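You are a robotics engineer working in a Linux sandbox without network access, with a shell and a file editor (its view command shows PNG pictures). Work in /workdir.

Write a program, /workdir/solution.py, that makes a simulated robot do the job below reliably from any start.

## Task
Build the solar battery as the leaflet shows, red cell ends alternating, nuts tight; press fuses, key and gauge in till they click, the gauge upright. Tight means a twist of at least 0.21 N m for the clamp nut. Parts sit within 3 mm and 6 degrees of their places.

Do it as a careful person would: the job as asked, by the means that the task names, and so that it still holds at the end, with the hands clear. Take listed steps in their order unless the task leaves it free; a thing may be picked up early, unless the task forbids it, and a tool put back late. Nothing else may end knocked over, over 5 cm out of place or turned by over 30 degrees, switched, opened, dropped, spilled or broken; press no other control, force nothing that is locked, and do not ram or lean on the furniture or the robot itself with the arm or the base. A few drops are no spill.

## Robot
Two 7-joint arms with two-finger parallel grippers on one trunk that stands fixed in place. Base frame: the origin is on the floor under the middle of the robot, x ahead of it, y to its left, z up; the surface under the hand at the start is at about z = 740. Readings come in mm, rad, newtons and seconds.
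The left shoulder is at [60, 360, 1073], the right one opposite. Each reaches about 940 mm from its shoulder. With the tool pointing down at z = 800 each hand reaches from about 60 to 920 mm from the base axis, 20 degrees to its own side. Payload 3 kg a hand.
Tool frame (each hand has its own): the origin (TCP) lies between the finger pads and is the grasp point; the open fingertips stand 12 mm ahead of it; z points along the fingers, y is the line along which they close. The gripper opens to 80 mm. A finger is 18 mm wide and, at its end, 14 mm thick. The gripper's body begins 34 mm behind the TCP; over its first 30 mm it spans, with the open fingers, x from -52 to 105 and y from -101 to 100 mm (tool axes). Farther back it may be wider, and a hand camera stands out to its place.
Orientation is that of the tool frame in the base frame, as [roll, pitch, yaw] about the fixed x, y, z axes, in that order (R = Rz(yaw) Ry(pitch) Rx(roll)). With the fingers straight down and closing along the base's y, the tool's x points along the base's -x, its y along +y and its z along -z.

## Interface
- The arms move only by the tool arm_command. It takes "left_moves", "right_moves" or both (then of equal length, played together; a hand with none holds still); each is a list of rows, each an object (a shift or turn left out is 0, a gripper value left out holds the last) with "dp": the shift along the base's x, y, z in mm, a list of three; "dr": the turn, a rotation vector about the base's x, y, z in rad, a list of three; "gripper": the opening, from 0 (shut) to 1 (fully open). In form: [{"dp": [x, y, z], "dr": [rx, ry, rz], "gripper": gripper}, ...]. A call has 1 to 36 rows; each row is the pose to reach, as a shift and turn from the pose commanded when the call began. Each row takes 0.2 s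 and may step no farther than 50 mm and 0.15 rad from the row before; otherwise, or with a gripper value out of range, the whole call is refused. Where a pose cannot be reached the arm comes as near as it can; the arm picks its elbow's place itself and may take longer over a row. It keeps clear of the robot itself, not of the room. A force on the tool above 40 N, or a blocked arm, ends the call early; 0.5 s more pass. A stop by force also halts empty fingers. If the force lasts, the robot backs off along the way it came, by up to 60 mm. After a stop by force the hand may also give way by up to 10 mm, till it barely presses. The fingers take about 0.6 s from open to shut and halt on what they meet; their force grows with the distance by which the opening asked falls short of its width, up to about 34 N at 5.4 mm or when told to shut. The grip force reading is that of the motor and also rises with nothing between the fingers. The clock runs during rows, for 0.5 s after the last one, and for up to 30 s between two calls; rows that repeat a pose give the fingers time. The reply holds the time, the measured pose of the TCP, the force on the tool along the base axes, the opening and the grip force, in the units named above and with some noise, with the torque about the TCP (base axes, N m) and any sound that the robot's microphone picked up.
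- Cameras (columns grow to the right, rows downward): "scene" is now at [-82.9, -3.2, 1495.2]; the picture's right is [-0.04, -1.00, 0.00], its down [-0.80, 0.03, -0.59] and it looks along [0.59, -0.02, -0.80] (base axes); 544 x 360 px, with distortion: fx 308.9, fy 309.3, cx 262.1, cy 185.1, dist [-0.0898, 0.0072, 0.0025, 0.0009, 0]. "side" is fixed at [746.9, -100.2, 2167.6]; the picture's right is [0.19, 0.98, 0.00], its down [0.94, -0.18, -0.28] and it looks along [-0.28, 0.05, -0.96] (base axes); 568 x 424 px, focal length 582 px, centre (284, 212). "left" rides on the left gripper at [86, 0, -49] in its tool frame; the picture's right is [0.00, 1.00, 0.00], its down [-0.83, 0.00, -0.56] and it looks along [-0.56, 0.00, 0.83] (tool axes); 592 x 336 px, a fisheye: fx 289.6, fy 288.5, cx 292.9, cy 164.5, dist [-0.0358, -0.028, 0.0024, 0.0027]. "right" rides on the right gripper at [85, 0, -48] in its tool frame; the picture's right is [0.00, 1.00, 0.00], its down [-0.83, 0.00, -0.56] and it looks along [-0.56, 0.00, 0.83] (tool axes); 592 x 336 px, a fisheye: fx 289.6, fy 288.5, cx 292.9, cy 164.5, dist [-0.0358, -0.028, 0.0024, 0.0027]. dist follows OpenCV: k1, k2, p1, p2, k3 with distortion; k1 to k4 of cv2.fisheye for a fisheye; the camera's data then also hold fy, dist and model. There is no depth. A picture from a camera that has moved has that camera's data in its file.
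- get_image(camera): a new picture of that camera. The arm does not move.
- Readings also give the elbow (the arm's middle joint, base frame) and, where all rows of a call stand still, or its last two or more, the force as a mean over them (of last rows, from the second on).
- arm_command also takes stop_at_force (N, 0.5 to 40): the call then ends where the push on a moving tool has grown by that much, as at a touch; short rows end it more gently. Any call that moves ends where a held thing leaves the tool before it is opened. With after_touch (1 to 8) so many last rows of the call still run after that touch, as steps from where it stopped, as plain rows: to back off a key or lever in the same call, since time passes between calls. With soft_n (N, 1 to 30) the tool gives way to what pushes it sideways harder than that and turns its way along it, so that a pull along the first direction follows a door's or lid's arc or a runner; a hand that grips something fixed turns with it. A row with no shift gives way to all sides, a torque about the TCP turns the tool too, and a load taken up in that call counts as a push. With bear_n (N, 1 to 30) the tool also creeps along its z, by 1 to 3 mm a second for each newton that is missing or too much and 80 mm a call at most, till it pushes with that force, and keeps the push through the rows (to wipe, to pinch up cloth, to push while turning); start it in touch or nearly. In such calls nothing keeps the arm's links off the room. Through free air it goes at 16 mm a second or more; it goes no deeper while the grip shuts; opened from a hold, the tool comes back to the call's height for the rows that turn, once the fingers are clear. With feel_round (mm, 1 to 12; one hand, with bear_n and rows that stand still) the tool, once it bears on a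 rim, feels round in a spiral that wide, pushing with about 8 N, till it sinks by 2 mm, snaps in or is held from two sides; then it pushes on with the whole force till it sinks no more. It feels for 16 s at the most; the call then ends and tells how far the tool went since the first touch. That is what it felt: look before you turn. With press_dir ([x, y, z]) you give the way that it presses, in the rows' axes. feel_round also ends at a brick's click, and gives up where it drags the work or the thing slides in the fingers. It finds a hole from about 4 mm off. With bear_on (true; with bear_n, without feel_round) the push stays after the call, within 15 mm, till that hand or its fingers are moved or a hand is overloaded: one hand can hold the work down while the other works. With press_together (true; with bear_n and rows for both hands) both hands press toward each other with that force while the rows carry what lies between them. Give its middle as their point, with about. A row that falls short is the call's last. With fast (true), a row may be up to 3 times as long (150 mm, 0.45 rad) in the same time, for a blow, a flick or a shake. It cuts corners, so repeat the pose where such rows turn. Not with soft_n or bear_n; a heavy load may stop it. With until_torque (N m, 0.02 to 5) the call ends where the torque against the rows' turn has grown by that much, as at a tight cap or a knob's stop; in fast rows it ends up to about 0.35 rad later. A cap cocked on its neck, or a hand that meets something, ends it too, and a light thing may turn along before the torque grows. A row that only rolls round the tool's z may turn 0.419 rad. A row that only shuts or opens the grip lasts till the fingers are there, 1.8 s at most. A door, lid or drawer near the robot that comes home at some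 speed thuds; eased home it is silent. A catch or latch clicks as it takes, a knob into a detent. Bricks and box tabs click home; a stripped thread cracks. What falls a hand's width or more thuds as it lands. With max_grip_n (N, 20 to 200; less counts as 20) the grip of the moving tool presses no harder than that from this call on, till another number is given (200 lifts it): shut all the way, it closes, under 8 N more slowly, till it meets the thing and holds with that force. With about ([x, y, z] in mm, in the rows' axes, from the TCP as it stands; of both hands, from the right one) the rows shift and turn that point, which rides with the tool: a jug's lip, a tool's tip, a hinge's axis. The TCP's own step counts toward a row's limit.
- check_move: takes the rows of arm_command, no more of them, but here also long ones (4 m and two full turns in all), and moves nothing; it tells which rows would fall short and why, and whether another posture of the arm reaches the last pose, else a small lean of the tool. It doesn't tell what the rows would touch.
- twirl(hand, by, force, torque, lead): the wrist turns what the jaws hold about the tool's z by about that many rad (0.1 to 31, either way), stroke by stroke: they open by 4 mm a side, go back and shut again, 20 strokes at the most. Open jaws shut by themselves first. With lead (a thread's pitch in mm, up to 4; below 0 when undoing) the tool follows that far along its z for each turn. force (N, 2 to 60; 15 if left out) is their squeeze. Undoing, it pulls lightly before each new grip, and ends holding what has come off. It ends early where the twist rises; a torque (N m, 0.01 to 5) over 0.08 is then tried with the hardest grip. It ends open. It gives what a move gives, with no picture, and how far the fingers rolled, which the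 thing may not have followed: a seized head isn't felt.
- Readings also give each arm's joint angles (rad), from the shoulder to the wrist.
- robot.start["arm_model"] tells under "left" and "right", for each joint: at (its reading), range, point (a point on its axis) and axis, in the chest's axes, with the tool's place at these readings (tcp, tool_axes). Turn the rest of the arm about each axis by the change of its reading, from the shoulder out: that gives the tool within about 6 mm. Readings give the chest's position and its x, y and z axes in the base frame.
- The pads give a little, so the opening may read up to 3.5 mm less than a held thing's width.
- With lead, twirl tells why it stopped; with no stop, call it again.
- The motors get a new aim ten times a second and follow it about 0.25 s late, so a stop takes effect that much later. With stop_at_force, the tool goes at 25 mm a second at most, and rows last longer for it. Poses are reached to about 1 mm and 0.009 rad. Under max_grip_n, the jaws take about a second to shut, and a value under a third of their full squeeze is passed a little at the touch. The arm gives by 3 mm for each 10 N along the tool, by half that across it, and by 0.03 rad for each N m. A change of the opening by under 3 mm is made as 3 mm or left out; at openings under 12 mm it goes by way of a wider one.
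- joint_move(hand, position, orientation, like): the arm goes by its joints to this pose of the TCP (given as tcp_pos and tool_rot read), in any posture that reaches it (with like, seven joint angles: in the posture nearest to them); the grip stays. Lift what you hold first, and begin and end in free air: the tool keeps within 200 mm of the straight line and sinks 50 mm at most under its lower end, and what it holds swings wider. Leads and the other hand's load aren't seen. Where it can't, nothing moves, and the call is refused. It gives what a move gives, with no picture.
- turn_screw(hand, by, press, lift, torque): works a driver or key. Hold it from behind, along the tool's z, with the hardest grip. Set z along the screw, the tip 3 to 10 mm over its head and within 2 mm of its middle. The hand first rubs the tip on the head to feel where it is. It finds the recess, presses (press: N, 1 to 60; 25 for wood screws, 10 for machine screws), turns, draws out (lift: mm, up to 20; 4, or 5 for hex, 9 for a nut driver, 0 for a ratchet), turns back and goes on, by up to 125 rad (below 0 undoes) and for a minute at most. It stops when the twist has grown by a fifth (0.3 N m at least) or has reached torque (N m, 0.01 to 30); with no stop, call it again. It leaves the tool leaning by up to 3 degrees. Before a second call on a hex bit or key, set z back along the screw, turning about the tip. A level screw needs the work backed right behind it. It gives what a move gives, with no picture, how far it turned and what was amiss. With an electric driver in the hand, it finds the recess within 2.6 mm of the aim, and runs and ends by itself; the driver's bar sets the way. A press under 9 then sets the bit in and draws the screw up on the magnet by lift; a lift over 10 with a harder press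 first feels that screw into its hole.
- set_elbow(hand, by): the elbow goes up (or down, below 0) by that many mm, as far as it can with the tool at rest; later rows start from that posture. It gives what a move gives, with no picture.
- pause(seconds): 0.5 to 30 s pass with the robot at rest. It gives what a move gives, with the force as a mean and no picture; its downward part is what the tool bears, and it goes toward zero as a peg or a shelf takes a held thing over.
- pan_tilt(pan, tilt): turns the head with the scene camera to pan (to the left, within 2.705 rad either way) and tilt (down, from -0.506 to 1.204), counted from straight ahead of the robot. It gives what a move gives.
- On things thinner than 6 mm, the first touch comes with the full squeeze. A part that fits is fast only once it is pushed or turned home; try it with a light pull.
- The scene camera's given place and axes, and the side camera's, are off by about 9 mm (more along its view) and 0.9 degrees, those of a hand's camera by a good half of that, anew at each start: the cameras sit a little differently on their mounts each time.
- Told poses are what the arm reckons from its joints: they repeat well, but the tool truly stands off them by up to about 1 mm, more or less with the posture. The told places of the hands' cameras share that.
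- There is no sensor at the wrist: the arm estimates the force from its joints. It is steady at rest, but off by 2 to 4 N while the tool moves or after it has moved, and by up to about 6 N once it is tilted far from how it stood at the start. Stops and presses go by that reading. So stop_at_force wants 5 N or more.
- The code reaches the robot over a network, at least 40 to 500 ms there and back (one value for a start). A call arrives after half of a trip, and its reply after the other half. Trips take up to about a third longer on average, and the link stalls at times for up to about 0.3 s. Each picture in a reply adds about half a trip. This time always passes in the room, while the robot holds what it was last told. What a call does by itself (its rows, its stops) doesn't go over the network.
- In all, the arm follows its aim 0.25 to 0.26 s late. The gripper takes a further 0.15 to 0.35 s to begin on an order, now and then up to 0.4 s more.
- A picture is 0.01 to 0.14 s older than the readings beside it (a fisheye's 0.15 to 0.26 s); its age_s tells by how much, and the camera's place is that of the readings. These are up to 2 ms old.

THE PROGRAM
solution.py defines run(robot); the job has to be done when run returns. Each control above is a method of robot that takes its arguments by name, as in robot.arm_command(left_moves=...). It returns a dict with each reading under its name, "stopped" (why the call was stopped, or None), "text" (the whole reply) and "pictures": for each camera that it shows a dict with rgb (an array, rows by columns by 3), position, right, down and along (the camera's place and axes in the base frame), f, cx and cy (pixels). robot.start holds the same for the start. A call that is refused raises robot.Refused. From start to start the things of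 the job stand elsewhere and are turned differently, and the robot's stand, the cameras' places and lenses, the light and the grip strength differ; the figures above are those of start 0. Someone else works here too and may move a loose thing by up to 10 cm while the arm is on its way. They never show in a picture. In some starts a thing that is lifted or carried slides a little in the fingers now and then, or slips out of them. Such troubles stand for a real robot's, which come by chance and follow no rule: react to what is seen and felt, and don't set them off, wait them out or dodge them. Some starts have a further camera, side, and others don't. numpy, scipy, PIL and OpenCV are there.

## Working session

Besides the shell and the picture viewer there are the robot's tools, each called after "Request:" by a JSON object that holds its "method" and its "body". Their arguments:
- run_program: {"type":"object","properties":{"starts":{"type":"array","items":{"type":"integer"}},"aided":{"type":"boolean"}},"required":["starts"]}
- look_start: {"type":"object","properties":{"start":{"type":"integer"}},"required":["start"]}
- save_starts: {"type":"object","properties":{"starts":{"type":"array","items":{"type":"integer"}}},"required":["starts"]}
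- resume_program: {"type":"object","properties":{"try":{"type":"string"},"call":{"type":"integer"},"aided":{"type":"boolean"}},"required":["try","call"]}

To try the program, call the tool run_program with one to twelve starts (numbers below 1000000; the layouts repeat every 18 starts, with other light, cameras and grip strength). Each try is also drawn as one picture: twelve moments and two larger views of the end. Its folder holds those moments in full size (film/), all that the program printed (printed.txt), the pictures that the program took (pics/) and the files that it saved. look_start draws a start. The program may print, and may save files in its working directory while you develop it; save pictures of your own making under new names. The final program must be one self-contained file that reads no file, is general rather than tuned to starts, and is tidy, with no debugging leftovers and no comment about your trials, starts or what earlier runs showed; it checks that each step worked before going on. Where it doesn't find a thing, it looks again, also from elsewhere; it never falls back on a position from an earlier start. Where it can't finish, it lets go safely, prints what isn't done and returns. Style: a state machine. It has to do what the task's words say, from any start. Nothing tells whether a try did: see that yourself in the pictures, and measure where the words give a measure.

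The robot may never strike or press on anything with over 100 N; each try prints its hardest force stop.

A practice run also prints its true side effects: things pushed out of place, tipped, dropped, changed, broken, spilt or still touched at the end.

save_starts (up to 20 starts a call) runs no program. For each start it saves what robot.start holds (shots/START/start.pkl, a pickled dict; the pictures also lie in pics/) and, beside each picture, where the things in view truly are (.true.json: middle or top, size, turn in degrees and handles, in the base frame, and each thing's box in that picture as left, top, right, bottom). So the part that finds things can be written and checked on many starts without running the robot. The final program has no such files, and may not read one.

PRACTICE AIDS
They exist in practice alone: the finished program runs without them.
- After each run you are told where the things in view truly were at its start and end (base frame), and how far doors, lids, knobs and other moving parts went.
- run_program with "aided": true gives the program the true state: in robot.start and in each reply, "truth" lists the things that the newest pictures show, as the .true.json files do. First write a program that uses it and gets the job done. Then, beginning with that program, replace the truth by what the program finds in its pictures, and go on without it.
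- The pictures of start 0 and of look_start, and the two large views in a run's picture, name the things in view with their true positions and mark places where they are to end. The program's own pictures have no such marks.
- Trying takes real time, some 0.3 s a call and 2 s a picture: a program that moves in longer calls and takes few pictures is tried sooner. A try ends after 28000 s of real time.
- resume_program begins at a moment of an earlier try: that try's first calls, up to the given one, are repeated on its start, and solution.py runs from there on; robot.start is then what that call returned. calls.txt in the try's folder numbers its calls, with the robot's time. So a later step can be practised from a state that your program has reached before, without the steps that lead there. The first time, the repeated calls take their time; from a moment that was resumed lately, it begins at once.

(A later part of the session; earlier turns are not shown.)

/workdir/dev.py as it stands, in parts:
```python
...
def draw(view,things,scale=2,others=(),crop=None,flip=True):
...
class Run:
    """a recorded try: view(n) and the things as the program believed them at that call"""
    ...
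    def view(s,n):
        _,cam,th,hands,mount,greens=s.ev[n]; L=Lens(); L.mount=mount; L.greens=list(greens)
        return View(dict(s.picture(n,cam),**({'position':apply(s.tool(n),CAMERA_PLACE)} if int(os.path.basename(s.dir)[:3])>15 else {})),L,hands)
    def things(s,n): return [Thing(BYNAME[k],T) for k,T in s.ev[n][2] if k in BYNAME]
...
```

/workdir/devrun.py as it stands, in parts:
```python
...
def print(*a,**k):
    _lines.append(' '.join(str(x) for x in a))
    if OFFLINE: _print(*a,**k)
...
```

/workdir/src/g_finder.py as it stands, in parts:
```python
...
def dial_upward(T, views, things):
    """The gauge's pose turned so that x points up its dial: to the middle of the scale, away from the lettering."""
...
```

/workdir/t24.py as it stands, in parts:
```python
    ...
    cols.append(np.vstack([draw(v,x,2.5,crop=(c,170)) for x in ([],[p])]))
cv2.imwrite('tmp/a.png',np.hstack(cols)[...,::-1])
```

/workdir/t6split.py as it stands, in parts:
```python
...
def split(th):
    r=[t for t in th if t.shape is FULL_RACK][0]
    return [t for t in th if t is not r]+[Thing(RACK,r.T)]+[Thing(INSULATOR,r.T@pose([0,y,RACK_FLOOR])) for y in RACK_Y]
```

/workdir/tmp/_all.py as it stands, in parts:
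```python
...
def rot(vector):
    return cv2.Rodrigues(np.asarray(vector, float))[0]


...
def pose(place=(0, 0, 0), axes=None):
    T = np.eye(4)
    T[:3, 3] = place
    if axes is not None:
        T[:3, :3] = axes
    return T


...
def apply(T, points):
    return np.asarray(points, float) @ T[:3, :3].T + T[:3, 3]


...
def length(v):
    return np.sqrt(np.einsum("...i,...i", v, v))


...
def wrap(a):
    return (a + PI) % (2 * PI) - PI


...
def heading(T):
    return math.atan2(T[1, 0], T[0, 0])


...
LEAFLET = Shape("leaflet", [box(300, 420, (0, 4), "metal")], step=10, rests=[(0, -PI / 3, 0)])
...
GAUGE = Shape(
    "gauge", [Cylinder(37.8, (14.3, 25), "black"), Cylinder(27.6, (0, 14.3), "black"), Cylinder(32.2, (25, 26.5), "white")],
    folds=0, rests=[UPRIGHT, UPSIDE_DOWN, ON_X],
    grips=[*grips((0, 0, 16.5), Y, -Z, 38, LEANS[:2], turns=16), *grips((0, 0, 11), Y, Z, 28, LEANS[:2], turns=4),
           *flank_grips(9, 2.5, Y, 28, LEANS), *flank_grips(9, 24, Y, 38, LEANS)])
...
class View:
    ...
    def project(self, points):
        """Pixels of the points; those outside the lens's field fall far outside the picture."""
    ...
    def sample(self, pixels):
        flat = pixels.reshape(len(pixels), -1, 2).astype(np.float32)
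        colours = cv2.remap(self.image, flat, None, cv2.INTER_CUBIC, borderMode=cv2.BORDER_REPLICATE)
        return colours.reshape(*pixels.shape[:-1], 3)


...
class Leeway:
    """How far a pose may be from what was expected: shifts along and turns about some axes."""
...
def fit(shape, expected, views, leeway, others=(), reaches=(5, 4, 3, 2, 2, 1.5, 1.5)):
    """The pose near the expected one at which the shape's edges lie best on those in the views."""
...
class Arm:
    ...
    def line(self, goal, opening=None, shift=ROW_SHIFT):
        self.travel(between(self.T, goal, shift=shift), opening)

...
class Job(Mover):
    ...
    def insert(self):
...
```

View /workdir/runs/018_start54/film.png

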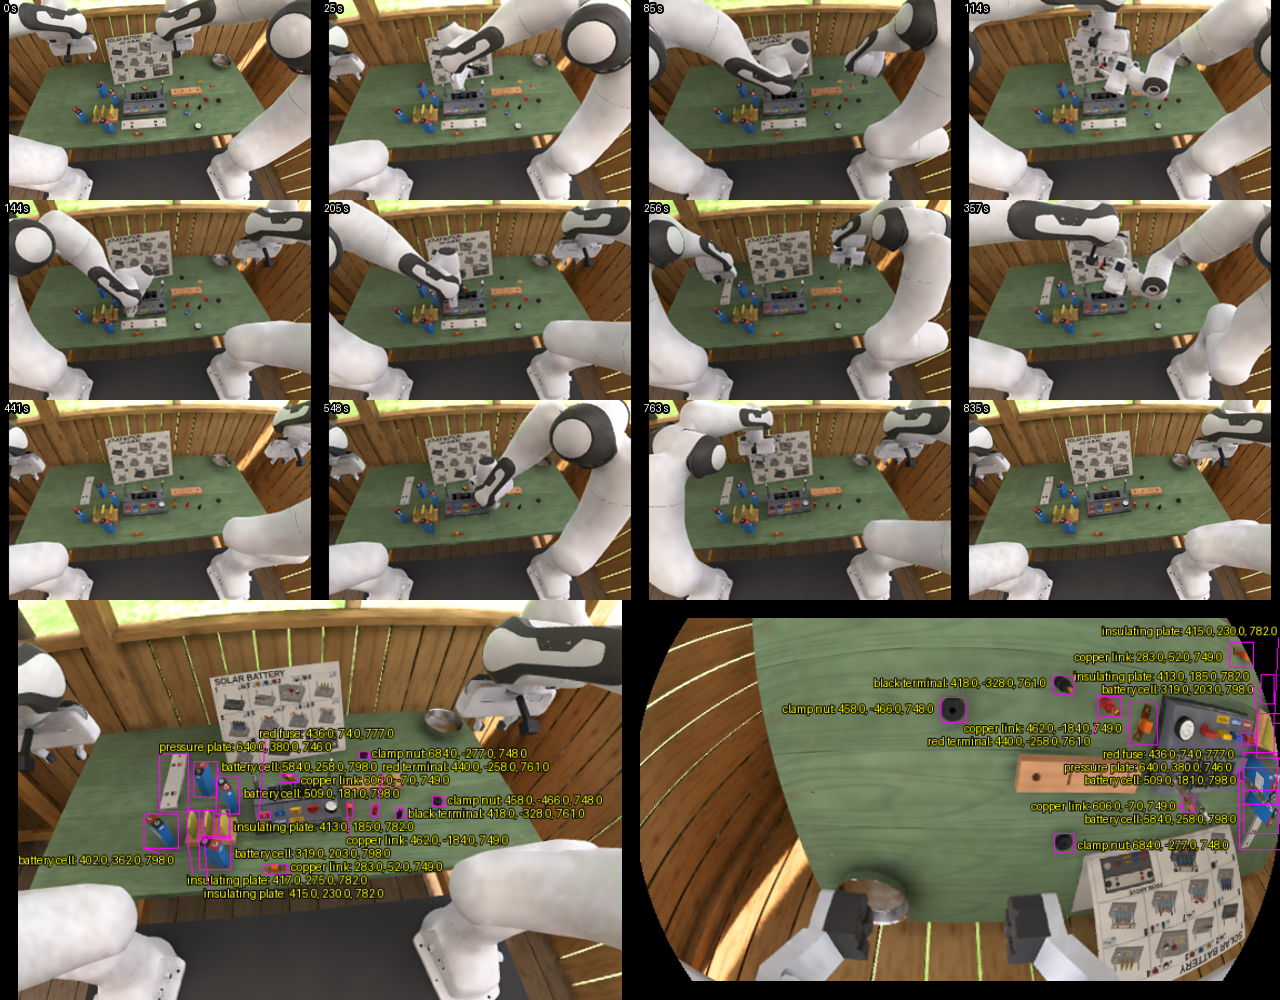

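```bash
cd /workdir && export OMP_NUM_THREADS=1 OPENBLAS_NUM_THREADS=1 && awk '/^@.* gauge at/{f=1} /^@.* insulating/{f=0} f' runs/018_start64/printed.txt | grep -v "case \[\|in hand" | cut -c1-150 | head -60; cat > t30.py <<'E'
from dev import *
import dev
dev.note=lambda *a:None
rows=[]
for a in sys.argv[1:]:
    name,lo,hi=a.split(':'); R=Run(name); row=[]
    for n in sorted(R.ev):
        if int(lo)<=n<=int(hi):
            th=R.things(n); g=[t for t in th if t.shape is GAUGE]
            if not g: continue
            g=g[0]; v=R.view(n); o=[t for t in th if t is not g]
            T=fit(GAUGE,g.T,[v],Leeway((3,3,1),(0.01,0.01,0.01)),o); T=T@pose(axes=rot(Z*(heading(g.T)-heading(T))))
            u=np.linspace(20,-20,140); P=np.stack([*np.meshgrid(u,u,indexing='ij'),np.full((140,140),26.5)],-1)
            im=np.clip(v.sample(v.project(apply(T,P))),0,255).astype(np.uint8).copy()
            d=np.degrees(wrap(heading(dial_upward(T,[v],o))-heading(T)))
            cv2.line(im,(70,0),(70,12),(255,0,255),1); cv2.line(im,(70,128),(70,140),(255,0,255),1)
            cv2.putText(im,f'{n} {d:.0f} h{np.degrees(heading(T)-heading(th[0].T)):.0f}',(1,12),0,0.42,(255,255,0),1); row.append(im)
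    for k in range(0,len(row),11): r=row[k:k+11]; rows.append(np.hstack(r+[0*row[0]]*(11-len(r))))
cv2.imwrite('tmp/a.png',np.vstack(rows)[...,::-1])
E
python3 t30.py 018_start54:222:312 018_start64:215:340
```

```text
@208 gauge at [ 667. -287.  753.] right w38 p[ 0.  0. 28.] z[ 0.  0. -1.] to [540.  50. 758.] yaw 0.8 cpu 37
    sight 211 [ 0.7 -0.3 -0.2] [ 0.   0.1 -0. ] 0.83 
    sight 213 [0.3 0.2 0.7] [ 0.1 -0.2  0. ] 0.74 
    sight 216 [-0.6 -0.  -1. ] [-0.2 -0.1 -0.1] 0.74 
    sunk [0.43 0.33 0.64] [1.9 1.6 0.7]
      [229] arm_command: heard: snap
    pressed [ 1.23  0.73 -2.16] [ 0.1  0.2 10.6]
    check [ 0.78  0.2  -0.58] [ 0.2 -0.1  9. ] 0.86
    follow [ 0.38 -0.07  0.09 -0.    0.   -0.  ] [0.83, 0.83, 0.17, 0.14]
    check [-0.14  0.47 -0.1 ] [0.3 0.2 9. ] 0.81
gauge: it does not sit in its place
    FOUND gauge [540.  49. 771.] up [ 0.02 -0.02  1.  ] 0.92
@250 gauge at [540.  49. 771.] left w38 p[ 0.  0. 28.] z[ 0.  0. -1.] to [540.  50. 758.] yaw -0.8 cpu 45
    sight 252 [ 0.3  0.5 -0.6] [ 0.1  0.1 -1. ] 0.87 
    sight 254 [-0.1  0.3  0.4] [0.4 0.5 0.2] 0.83 
    sight 257 [-0.5  0.2  0.7] [0.3 0.6 1. ] 0.79 
      [260] arm_command: heard: pop
    sunk [ 0.47 -0.28  1.76] [0.8 1.3 1.1]
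      [267] arm_command: heard: snap
    pressed [ 0.87 -1.08 -2.14] [1.7 1.  7.5]
    check [-0.2  -0.21  0.09] [ 0.1 -0.2  9. ] 0.87
    follow [-0.63 -0.45 -0.17 -0.   -0.    0.  ] [0.85, 0.85, 0.19]
    check [ 0.29 -0.12 -0.12] [-0.1 -0.3  9. ] 0.89
gauge: it does not sit in its place
    FOUND gauge [540.  49. 771.] up [ 0.02 -0.02  1.  ] 0.91
@285 gauge at [540.  49. 771.] left w38 p[ 0.  0. 28.] z[ 0.  0. -1.] to [540.  49. 758.] yaw -1.2 cpu 54
    sight 289 [ 0.2  0.2 -0.2] [ 0.   0.1 -0.2] 0.87 
    sight 291 [-0.2  0.2  0.5] [0.4 0.5 1.1] 0.85 
    sight 294 [-0.1  0.3  0.3] [0.3 0.4 0. ] 0.8 
      [297] arm_command: heard: pop
    follow [-0.24 -1.42 -0.05 -0.    0.    0.  ] [0.8, 0.79, 0.13, 0.17]
    sunk [-0.05  0.22 12.49] [ 2.5  1.1 -0.8]
      [312] arm_command: the left went: [0.1, -0.5, -9.7] | stopped in row 3 (left hand): it sank and bears again, or is held from two sides
    felt [ 0.05 -0.18  2.79] [2.5 1.2 2.4]
      [314] arm_command: heard: snap
    pressed [-0.05 -0.48  0.19] [0.7 2.5 7.9]
    check [ 0.22 -0.72 -0.46] [-0.5  0.1 -1. ] 0.85
```

View /workdir/tmp/a.png

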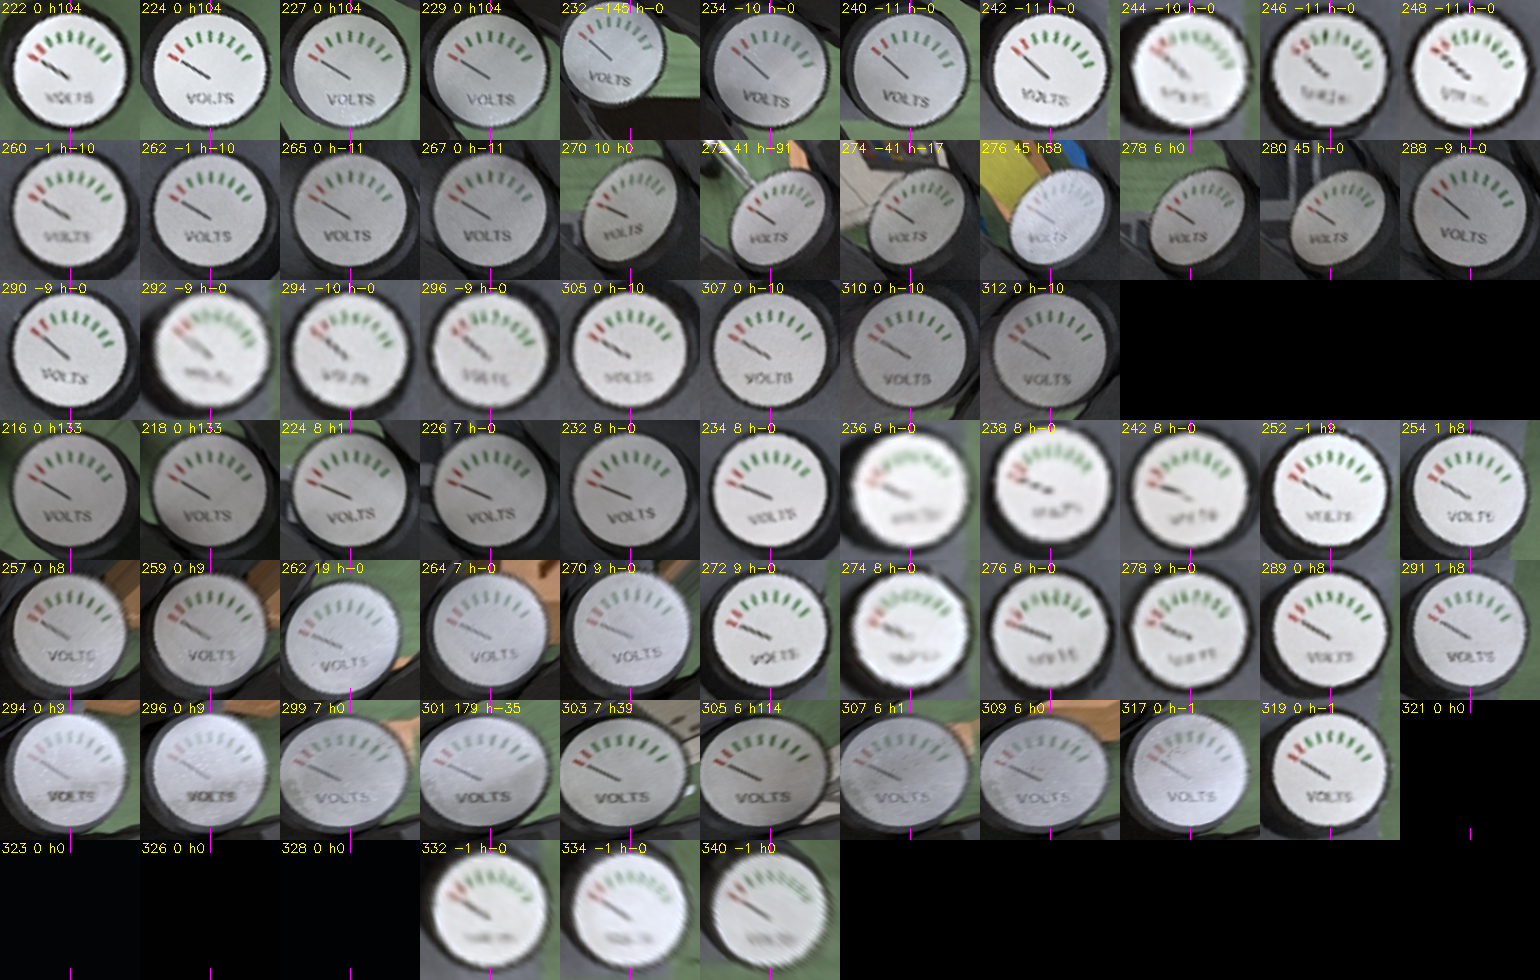

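```bash
cd /workdir && export OMP_NUM_THREADS=1 OPENBLAS_NUM_THREADS=1 && cat > t31.py <<'E'
# truth track of things of a kind (aided runs)
from dev import *
name,kind=sys.argv[1:3]; R=Run(name); last={}
for n,(nm,kw,r) in enumerate(R.log):
    cur=sorted((tuple(t['centre']),t['yaw']) for t in r.get('truth',[]) if kind in t['name'])
    for c,y in cur:
        if not any(length(np.subtract(c,k))<1.6 and n-v<400 for k,v in last.items()): print(n+R.n0,c,y,end=' | ')
        last[c]=n
E
python3 t31.py 018_start55 insul; echo; grep "^@" runs/018_start55/printed.txt | cut -c1-140 | sed -n 6,16p;  python3 t31.py 018_start58 insul; echo; grep "^@" runs/018_start58/printed.txt | cut -c1-140 | sed -n 9,24p
```

```text
0 (478.0, 240.0, 782.0) -99.0 | 0 (485.0, 285.0, 782.0) -99.0 | 0 (492.0, 329.0, 782.0) -99.0 | 258 (492.0, 330.0, 893.0) -99.0 | 260 (618.0, 56.0, 959.0) 97.0 | 261 (621.0, 44.0, 888.0) 90.0 | 263 (621.0, 43.0, 837.0) 90.0 | 265 (621.0, 45.0, 825.0) 90.0 | 266 (622.0, 44.0, 817.0) 90.0 | 267 (621.0, 44.0, 813.0) 90.0 | 271 (616.0, 44.0, 798.0) 90.0 | 284 (485.0, 284.0, 893.0) -99.0 | 285 (620.0, 1.0, 888.0) -90.0 | 287 (620.0, 0.0, 836.0) -90.0 | 289 (620.0, 1.0, 824.0) -90.0 | 290 (620.0, 0.0, 786.0) -90.0 | 304 (478.0, 240.0, 893.0) -99.0 | 305 (617.0, -31.0, 957.0) 97.0 | 306 (621.0, -45.0, 889.0) 90.0 | 308 (620.0, -44.0, 836.0) 90.0 | 310 (621.0, -44.0, 824.0) 90.0 | 311 (621.0, -44.0, 785.0) 90.0 | 
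@225 gauge at [ 572. -169.  753.] right w38 p[ 0.  0. 28.] z[ 0.  0. -1.] to [ 540. -100.  758.] yaw -0.8 cpu 45
@248 insulating plate at [493. 329. 782.] left w8 p[-19.  -0.  70.] z[ 0.3   0.   -0.96] to [620.  44. 748.] yaw -3.1 cpu 49
@274 insulating plate at [486. 285. 782.] left w58 p[-0.  1. 70.] z[ 0.   -0.3  -0.96] to [620.  -0. 748.] yaw -1.6 cpu 51
@294 insulating plate at [479. 240. 782.] left w8 p[-19.  -0.  70.] z[ 0.3   0.   -0.96] to [620. -44. 748.] yaw -3.1 cpu 53
@315 cell at [580. 462. 799.] left w52 p[ 0.  0. 96.] z[ 0.  0. -1.] to [620.  66. 748.] yaw -1.6 cpu 55
@335 cell at [603. 231. 799.] left w52 p[-0.  1. 98.] z[ 0.   -0.3  -0.96] to [620.  22. 748.] yaw -1.6 cpu 57
@355 cell at [693. 377. 799.] left w52 p[ 0.  0. 96.] z[ 0.  0. -1.] to [620. -22. 748.] yaw -1.6 cpu 60
@375 cell at [708.  40. 799.] right w52 p[ 0.  0. 96.] z[ 0.  0. -1.] to [620. -66. 748.] yaw 1.6 cpu 62
@398 link at [ 488. -216.  749.] right w15 p[ 0.  0. 17.] z[ 0.  0. -1.] to [635.  44. 855.] yaw 1.6 cpu 64
@418 link at [ 463. -299.  749.] right w15 p[ 0.  0. 17.] z[ 0.  0. -1.] to [605.   0. 855.] yaw 1.6 cpu 66
@430 link at [ 465. -222.  749.] right w15 p[ 0.  0. 17.] z[ 0.  0. -1.] to [605.   0. 855.] yaw 1.6 cpu 67
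0 (493.0, 421.0, 782.0) -105.0 | 0 (505.0, 464.0, 782.0) -105.0 | 0 (517.0, 508.0, 782.0) -105.0 | 396 (504.0, 465.0, 893.0) -105.0 | 398 (532.0, 402.0, 955.0) -146.0 | 399 (494.0, 424.0, 782.0) -105.0 | 399 (603.0, 432.0, 769.0) -175.0 | 420 (516.0, 507.0, 783.0) -106.0 | 422 (516.0, 508.0, 893.0) -106.0 | 423 (623.0, 193.0, 886.0) -90.0 | 425 (623.0, 195.0, 834.0) -89.0 | 427 (623.0, 194.0, 822.0) -90.0 | 428 (624.0, 194.0, 817.0) -90.0 | 429 (629.0, 193.0, 815.0) -89.0 | 433 (616.0, 194.0, 797.0) -90.0 | 444 (492.0, 425.0, 783.0) -106.0 | 446 (491.0, 425.0, 892.0) -106.0 | 447 (620.0, 148.0, 887.0) 90.0 | 449 (621.0, 147.0, 836.0) 90.0 | 451 (619.0, 148.0, 824.0) 90.0 | 452 (620.0, 147.0, 817.0) 90.0 | 453 (620.0, 147.0, 804.0) 90.0 | 457 (620.0, 150.0, 785.0) 90.0 | 471 (603.0, 432.0, 879.0) -165.0 | 472 (400.0, 360.0, 839.0) -165.0 | 474 (400.0, 362.0, 799.0) -165.0 | 475 (401.0, 360.0, 777.0) -165.0 | 476 (401.0, 361.0, 769.0) -165.0 | 497 (400.0, 361.0, 880.0) -165.0 | 499 (432.0, -2.0, 1077.0) -159.0 | 513 (618.0, 106.0, 888.0) 90.0 | 515 (619.0, 106.0, 836.0) 90.0 | 517 (619.0, 106.0, 824.0) 90.0 | 518 (620.0, 106.0, 786.0) 90.0 | 
@286 key at [459. -75. 751.] right w41 p[-5. -1. 18.] z[0.93 0.15 0.34] rough to [ 437. -186.  756.] yaw 1.0 cpu 57
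@314 key at [ 421. -180.  751.] right w34 p[-9.  0. 26.] z[0.88 0.   0.48] > w9 p[ 0.  0. 34.] z[ 0.  0. -1.] to [540. 104. 756.] yaw -1.6 c
@361 gauge at [ 763. -136.  753.] right w38 p[ 0.  0. 28.] z[ 0.  0. -1.] to [540.  50. 758.] yaw 2.4 cpu 64
@386 insulating plate at [503. 465. 783.] left w8 p[-19.  -0.  70.] z[ 0.3   0.   -0.96] to [619. 194. 747.] yaw -3.1 cpu 68
@412 insulating plate at [514. 508. 783.] left w8 p[19.  0. 70.] z[-0.3  -0.   -0.96] to [619. 194. 747.] yaw 0.0 cpu 71
@436 insulating plate at [491. 421. 783.] left w58 p[ 0. -0. 69.] z[ 0.    0.15 -0.99] to [619. 150. 747.] yaw -1.6 cpu 72
@460 insulating plate at [603. 432. 769.] left w11 p[-25.  -0.  36.] z[0.9  0.08 0.43] rough to [397. 397. 769.] yaw 1.8 cpu 75
@487 insulating plate at [400. 361. 769.] left w8 p[-18.   0.  37.] z[1. 0. 0.] > w8 p[19.  0. 70.] z[-0.3  -0.   -0.96] to [619. 106. 747.]
@522 cell at [653. 419. 799.] left w52 p[ 0.  0. 96.] z[ 0.  0. -1.] to [619. 216. 747.] yaw -1.6 cpu 81
@572 cell at [664. 362. 799.] left w52 p[ 0. -0. 97.] z[ 0.    0.15 -0.99] to [619. 216. 747.] yaw -1.6 cpu 96
@592 cell at [756. 428. 799.] left w52 p[-0.  1. 98.] z[ 0.   -0.3  -0.96] to [619. 172. 747.] yaw -1.6 cpu 99
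@610 cell at [715. 654. 799.] left w52 p[ 0. -1. 98.] z[ 0.    0.3  -0.96] to [619. 172. 747.] yaw 1.6 cpu 109
@632 cell at [709. 312. 754.] left w52 p[ 0. -3. 52.] z[0. 1. 0.] > w52 p[-0.  1. 98.] z[ 0.   -0.3  -0.96] to [619. 128. 747.] yaw 1.6 cpu 
@674 cell at [774. 489. 766.] left w27 p[-10.   0.  52.] z[0.99 0.   0.15] > w52 p[ 0.  0. 96.] z[ 0.  0. -1.] to [619.  84. 747.] yaw 1.6 c
@713 link at [495. -98. 749.] left w15 p[ 0.  0. 17.] z[ 0.  0. -1.] to [635. 194. 854.] yaw -1.6 cpu 117
@734 link at [510. -32. 749.] left w15 p[-0.  1. 20.] z[ 0.   -0.43 -0.9 ] to [605. 150. 854.] yaw -1.6 cpu 119
```

```bash
cd /workdir && export OMP_NUM_THREADS=1 OPENBLAS_NUM_THREADS=1 && awk '/^@248/{f=1} /^@315/{f=0} f' runs/018_start55/printed.txt | grep -v "case \[\|sight" | cut -c1-150;  awk '/^@412/{f=1} /^@460/{f=0} f' runs/018_start58/printed.txt | grep -v "case \[\|sight" | cut -c1-150; cat > t32.py <<'E'
# crops of views with the believed things drawn: t32.py RUN x,y,z radius scale n...
from dev import *
R=Run(sys.argv[1]); c=np.array(sys.argv[2].split(','),float); r=int(sys.argv[3]); sc=float(sys.argv[4]); cols=[]
for n in map(int,sys.argv[5:]):
    v=R.view(n); th=[t for t in R.things(n) if length(t.middle-c)<t.shape.radius+90 and t.shape is not LEAFLET]
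    cols.append(np.vstack([draw(v,x,sc,crop=(c,r)) for x in ([],th)]))
cv2.imwrite('tmp/a.png',np.hstack(cols)[...,::-1])
E
python3 t32.py 018_start55 620,44,800 190 2 262 264 270 272
```

```text
@248 insulating plate at [493. 329. 782.] left w8 p[-19.  -0.  70.] z[ 0.3   0.   -0.96] to [620.  44. 748.] yaw -3.1 cpu 49
    in hand 257 [-0.1  0.1 -0. ] slid [1.8 1. ] 3.4 0.39 0.71 0.02 
    in hand 262 [ 0.   0.2 -0. ] slid [-0.2  0.9] -0.3 0.91 0.72 -0.06 
    in hand 264 [-0.   0.1 -0. ] slid [0.7 1.4] 1.8 1.13 0.71 -0.01 
    sunk [ 0.92 -0.13 29.89] [-0.3  1.  -2.1]
      [267] arm_command: the left went: [-6.1, 0.1, -8.2] | stopped in row 3 (left hand): it sank and bears again, or is held from two sides
    felt [-5.48 -0.53 21.49] [-0.2  2.   0. ]
    pressed [-5.78 -1.13 20.29] [-1.7  1.6  4.9]
    check [-1.1   0.11  1.61] [ 0.  -0.1 -0.1] 0.75
@274 insulating plate at [486. 285. 782.] left w58 p[-0.  1. 70.] z[ 0.   -0.3  -0.96] to [620.  -0. 748.] yaw -1.6 cpu 51
    in hand 283 [-0.2  0.1 -0. ] slid [-2.2  7.1] -0.0 7.45 0.43 -0.1 
    in hand 286 [-0.  -0.1 -0. ] slid [-0.   0.2] -0.3 0.25 0.79 -0.03 
    in hand 288 [-0.1  0.1 -0. ] slid [-2.1  3.9] -1.7 4.3 0.78 -0.22 
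    sunk [ 0.11 -0.13 -0.1 ] [-0.5  0.9 -1.5]
    check [-0.57 -0.43  0.34] [-1.1  0.1 -0.2] 0.86
@294 insulating plate at [479. 240. 782.] left w8 p[-19.  -0.  70.] z[ 0.3   0.   -0.96] to [620. -44. 748.] yaw -3.1 cpu 53
    in hand 303 [0.  0.1 0. ] slid [-0.4  1.1] 0.1 1.2 0.67 -0.06 
    in hand 307 [ 0.   0.2 -0. ] slid [-0.2  0.8] -0.2 0.85 0.72 0.02 
    in hand 309 [ 0. -0.  0.] slid [1.8 0.7] 2.9 0.11 0.73 0.06 
    sunk [-0.55  0.06  0.13] [0.  1.1 0.1]
    check [0.74 0.03 0.61] [ 0.2 -0.7  0.1] 0.89
@412 insulating plate at [514. 508. 783.] left w8 p[19.  0. 70.] z[-0.3  -0.   -0.96] to [619. 194. 747.] yaw 0.0 cpu 71
    in hand 421 [-0.   0.2  0. ] slid [-0.7  4.3] -3.4 3.94 0.53 -0.0 
    in hand 424 [-0. -0.  0.] slid [-1.7  1. ] -3.3 0.47 0.63 0.11 
    in hand 426 [-0.   0.1  0. ] slid [2.8 2.5] 3.5 3.16 0.66 -0.07 
    sunk [ 0.37  0.06 33.18] [0.5 0.2 1.8]
      [429] arm_command: the left went: [1.8, -1.8, -4.2]
    felt [ 2.57 -1.94 28.78] [0.  3.8 5.1]
    pressed [ 2.57 -1.94 28.78] [-0.1  3.7  5.4]
    check [-0.15 -0.64  0.23] [-1.   0.  -0.5] 0.43
@436 insulating plate at [491. 421. 783.] left w58 p[ 0. -0. 69.] z[ 0.    0.15 -0.99] to [619. 150. 747.] yaw -1.6 cpu 72
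    in hand 445 [-0.1 -0.1 -0. ] slid [-2.3  2. ] -3.5 2.3 0.45 -0.14 
    in hand 448 [ 0.1  0.1 -0. ] slid [-1.6  4.1] -1.3 4.26 0.47 0.03 
    in hand 450 [ 0.1  0.4 -0. ] slid [-3.5 11. ] -3.1 11.38 0.52 -0.03 
    sunk [ 0.33  0.02 31.57] [-0.2 -0.2  2.4]
      [453] arm_command: the left went: [-0.7, 0.7, -13.1] | stopped in row 3 (left hand): it sank and bears again, or is held from two sides
    felt [-0.07  0.52 18.27] [0.  1.3 1.7]
    pressed [ 0.33  0.92 16.87] [-1.6  1.9  5.9]
    check [-0.16 -1.14  0.34] [-1.7 -0.1  0.2] 0.78Traceback (most recent call last):
  File "/workdir/t32.py", line 5, in <module>
    v=R.view(n); th=[t for t in R.things(n) if length(t.middle-c)<t.shape.radius+90 and t.shape is not LEAFLET]
  File "/workdir/dev.py", line 68, in view
    _,cam,th,hands,mount,greens=s.ev[n]; L=Lens(); L.mount=mount; L.greens=list(greens)
                                ~~~~^^^
KeyError: 270
```

View /workdir/tmp/a.png

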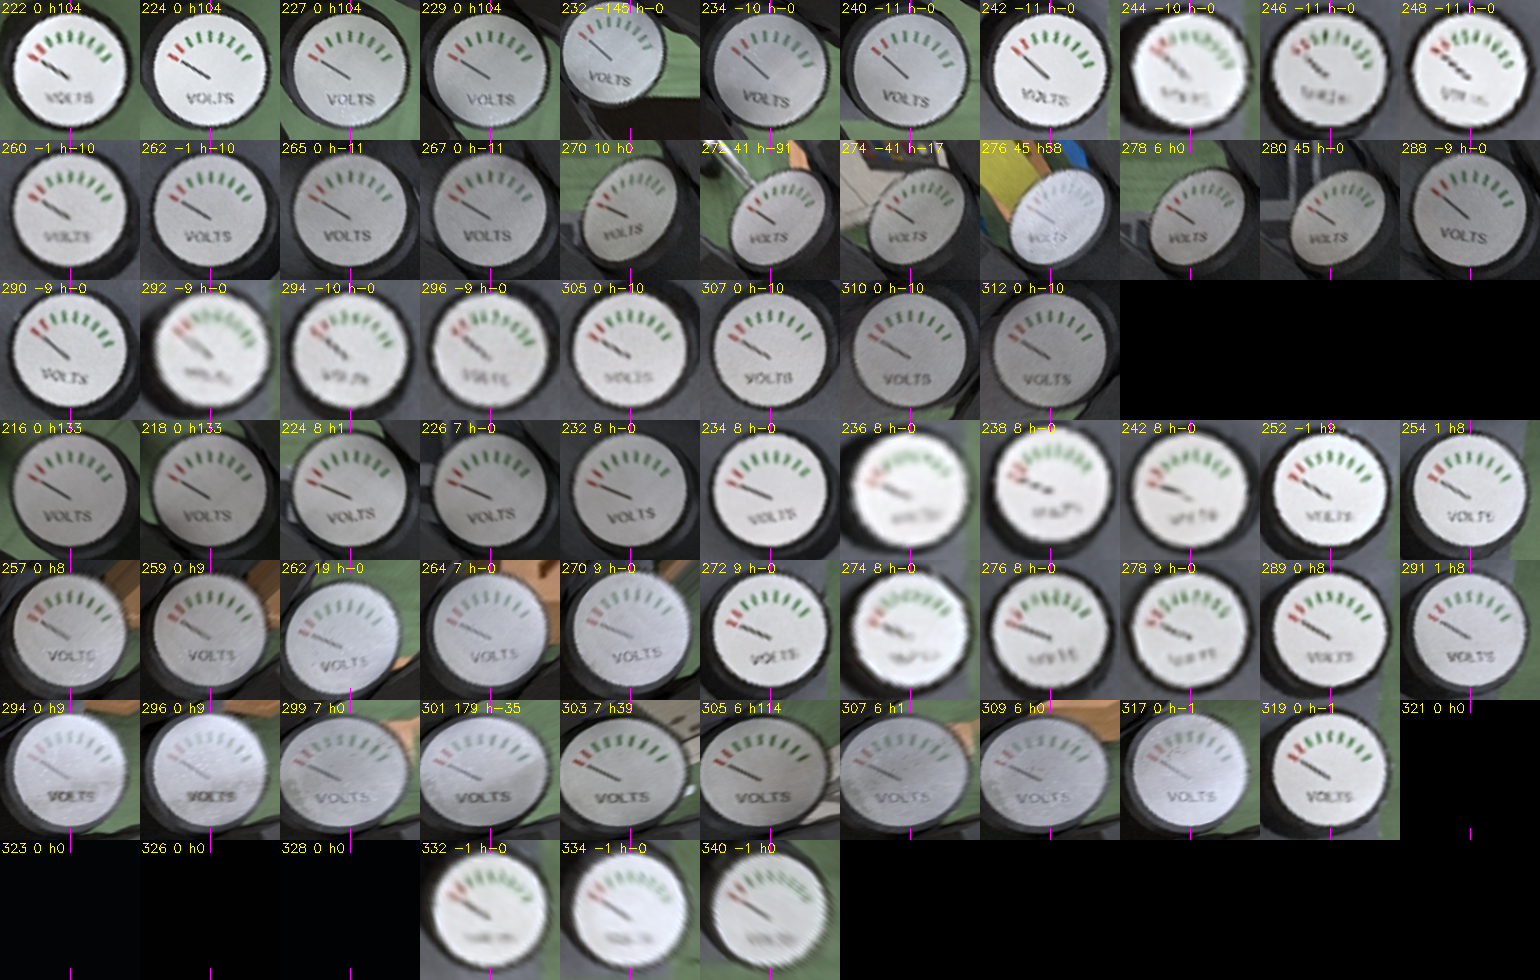

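```bash
cd /workdir && export OMP_NUM_THREADS=1 OPENBLAS_NUM_THREADS=1 && sed -i 's/^for n in map(int,sys.argv\[5:\]):/for n in [min(k for k in R.ev if k>=int(a)) for a in sys.argv[5:]]:/' t32.py && python3 t32.py 018_start55 620,44,805 200 1.8 264 270 273 286 && python3 - <<'E'
import sys; sys.path.insert(0,'/workdir')
from dev import *
R=Run('018_start55')
for n in range(263,275):
    nm,kw,r=R.log[n]; t=[t for t in r.get('truth',[]) if 'insul' in t['name'] and t['centre'][0]>600]
    print(n,nm,r.get('left_tcp_pos'),r.get('left_grip_width'),r.get('left_contact_force'),t and {k:t[0][k] for k in t[0] if k not in('name','box')})
E
```

```text
263 arm_command [601.5, 43.8, 869.4] 7.5 [-0.7, 1.9, -0.9] {'centre': [621.0, 43.0, 837.0], 'size': [8.0, 58.0, 75.0], 'yaw': 90.0, 'tilt': 0, 'foot_top_z': [800.0, 875.0]}
264 get_image None None None {'centre': [621.0, 43.0, 838.0], 'size': [8.0, 58.0, 75.0], 'yaw': 90.0, 'tilt': 0, 'foot_top_z': [800.0, 875.0]}
265 arm_command [601.5, 44.8, 856.8] 7.5 [0.0, 0.6, -1.7] {'centre': [621.0, 45.0, 825.0], 'size': [8.0, 58.0, 75.0], 'yaw': 90.0, 'tilt': 0, 'foot_top_z': [787.0, 863.0]}
266 arm_command [602.4, 44.2, 848.7] 7.5 [-0.3, 1.0, -2.1] {'centre': [622.0, 44.0, 817.0], 'size': [8.0, 58.0, 75.0], 'yaw': 90.0, 'tilt': 1, 'foot_top_z': [779.0, 855.0]}
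267 arm_command [596.0, 43.8, 840.3] 7.5 [-0.1, 2.1, 0.4] {'centre': [621.0, 44.0, 813.0], 'size': [8.0, 58.0, 75.0], 'yaw': 90.0, 'tilt': 11, 'foot_top_z': [771.0, 855.0]}
268 arm_command [596.0, 43.8, 840.3] 7.5 [-0.2, 2.0, 0.0] {'centre': [621.0, 44.0, 813.0], 'size': [8.0, 58.0, 75.0], 'yaw': 90.0, 'tilt': 11, 'foot_top_z': [771.0, 855.0]}
269 arm_command [595.3, 42.9, 838.9] 7.5 [-6.0, 2.6, 10.8] {'centre': [621.0, 43.0, 812.0], 'size': [8.0, 58.0, 75.0], 'yaw': 90.0, 'tilt': 12, 'foot_top_z': [769.0, 855.0]}
270 arm_command [595.7, 43.2, 839.1] 7.5 [-1.7, 1.6, 4.9] {'centre': [622.0, 44.0, 812.0], 'size': [8.0, 58.0, 75.0], 'yaw': 90.0, 'tilt': 12, 'foot_top_z': [769.0, 855.0]}
271 arm_command [595.6, 43.8, 839.1] 25.5 [1.5, 0.3, -1.8] {'centre': [616.0, 44.0, 798.0], 'size': [8.0, 58.0, 75.0], 'yaw': 90.0, 'tilt': 57, 'foot_top_z': [753.0, 843.0]}
272 get_image None None None {'centre': [616.0, 44.0, 798.0], 'size': [8.0, 58.0, 75.0], 'yaw': 90.0, 'tilt': 57, 'foot_top_z': [753.0, 843.0]}
273 arm_command [596.2, 44.1, 910.0] 25.5 [0.4, 0.1, -1.4] {'centre': [616.0, 44.0, 798.0], 'size': [8.0, 58.0, 75.0], 'yaw': 90.0, 'tilt': 57, 'foot_top_z': [753.0, 843.0]}
274 get_image None None None {'centre': [616.0, 44.0, 798.0], 'size': [8.0, 58.0, 75.0], 'yaw': 90.0, 'tilt': 57, 'foot_top_z': [753.0, 843.0]}
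```

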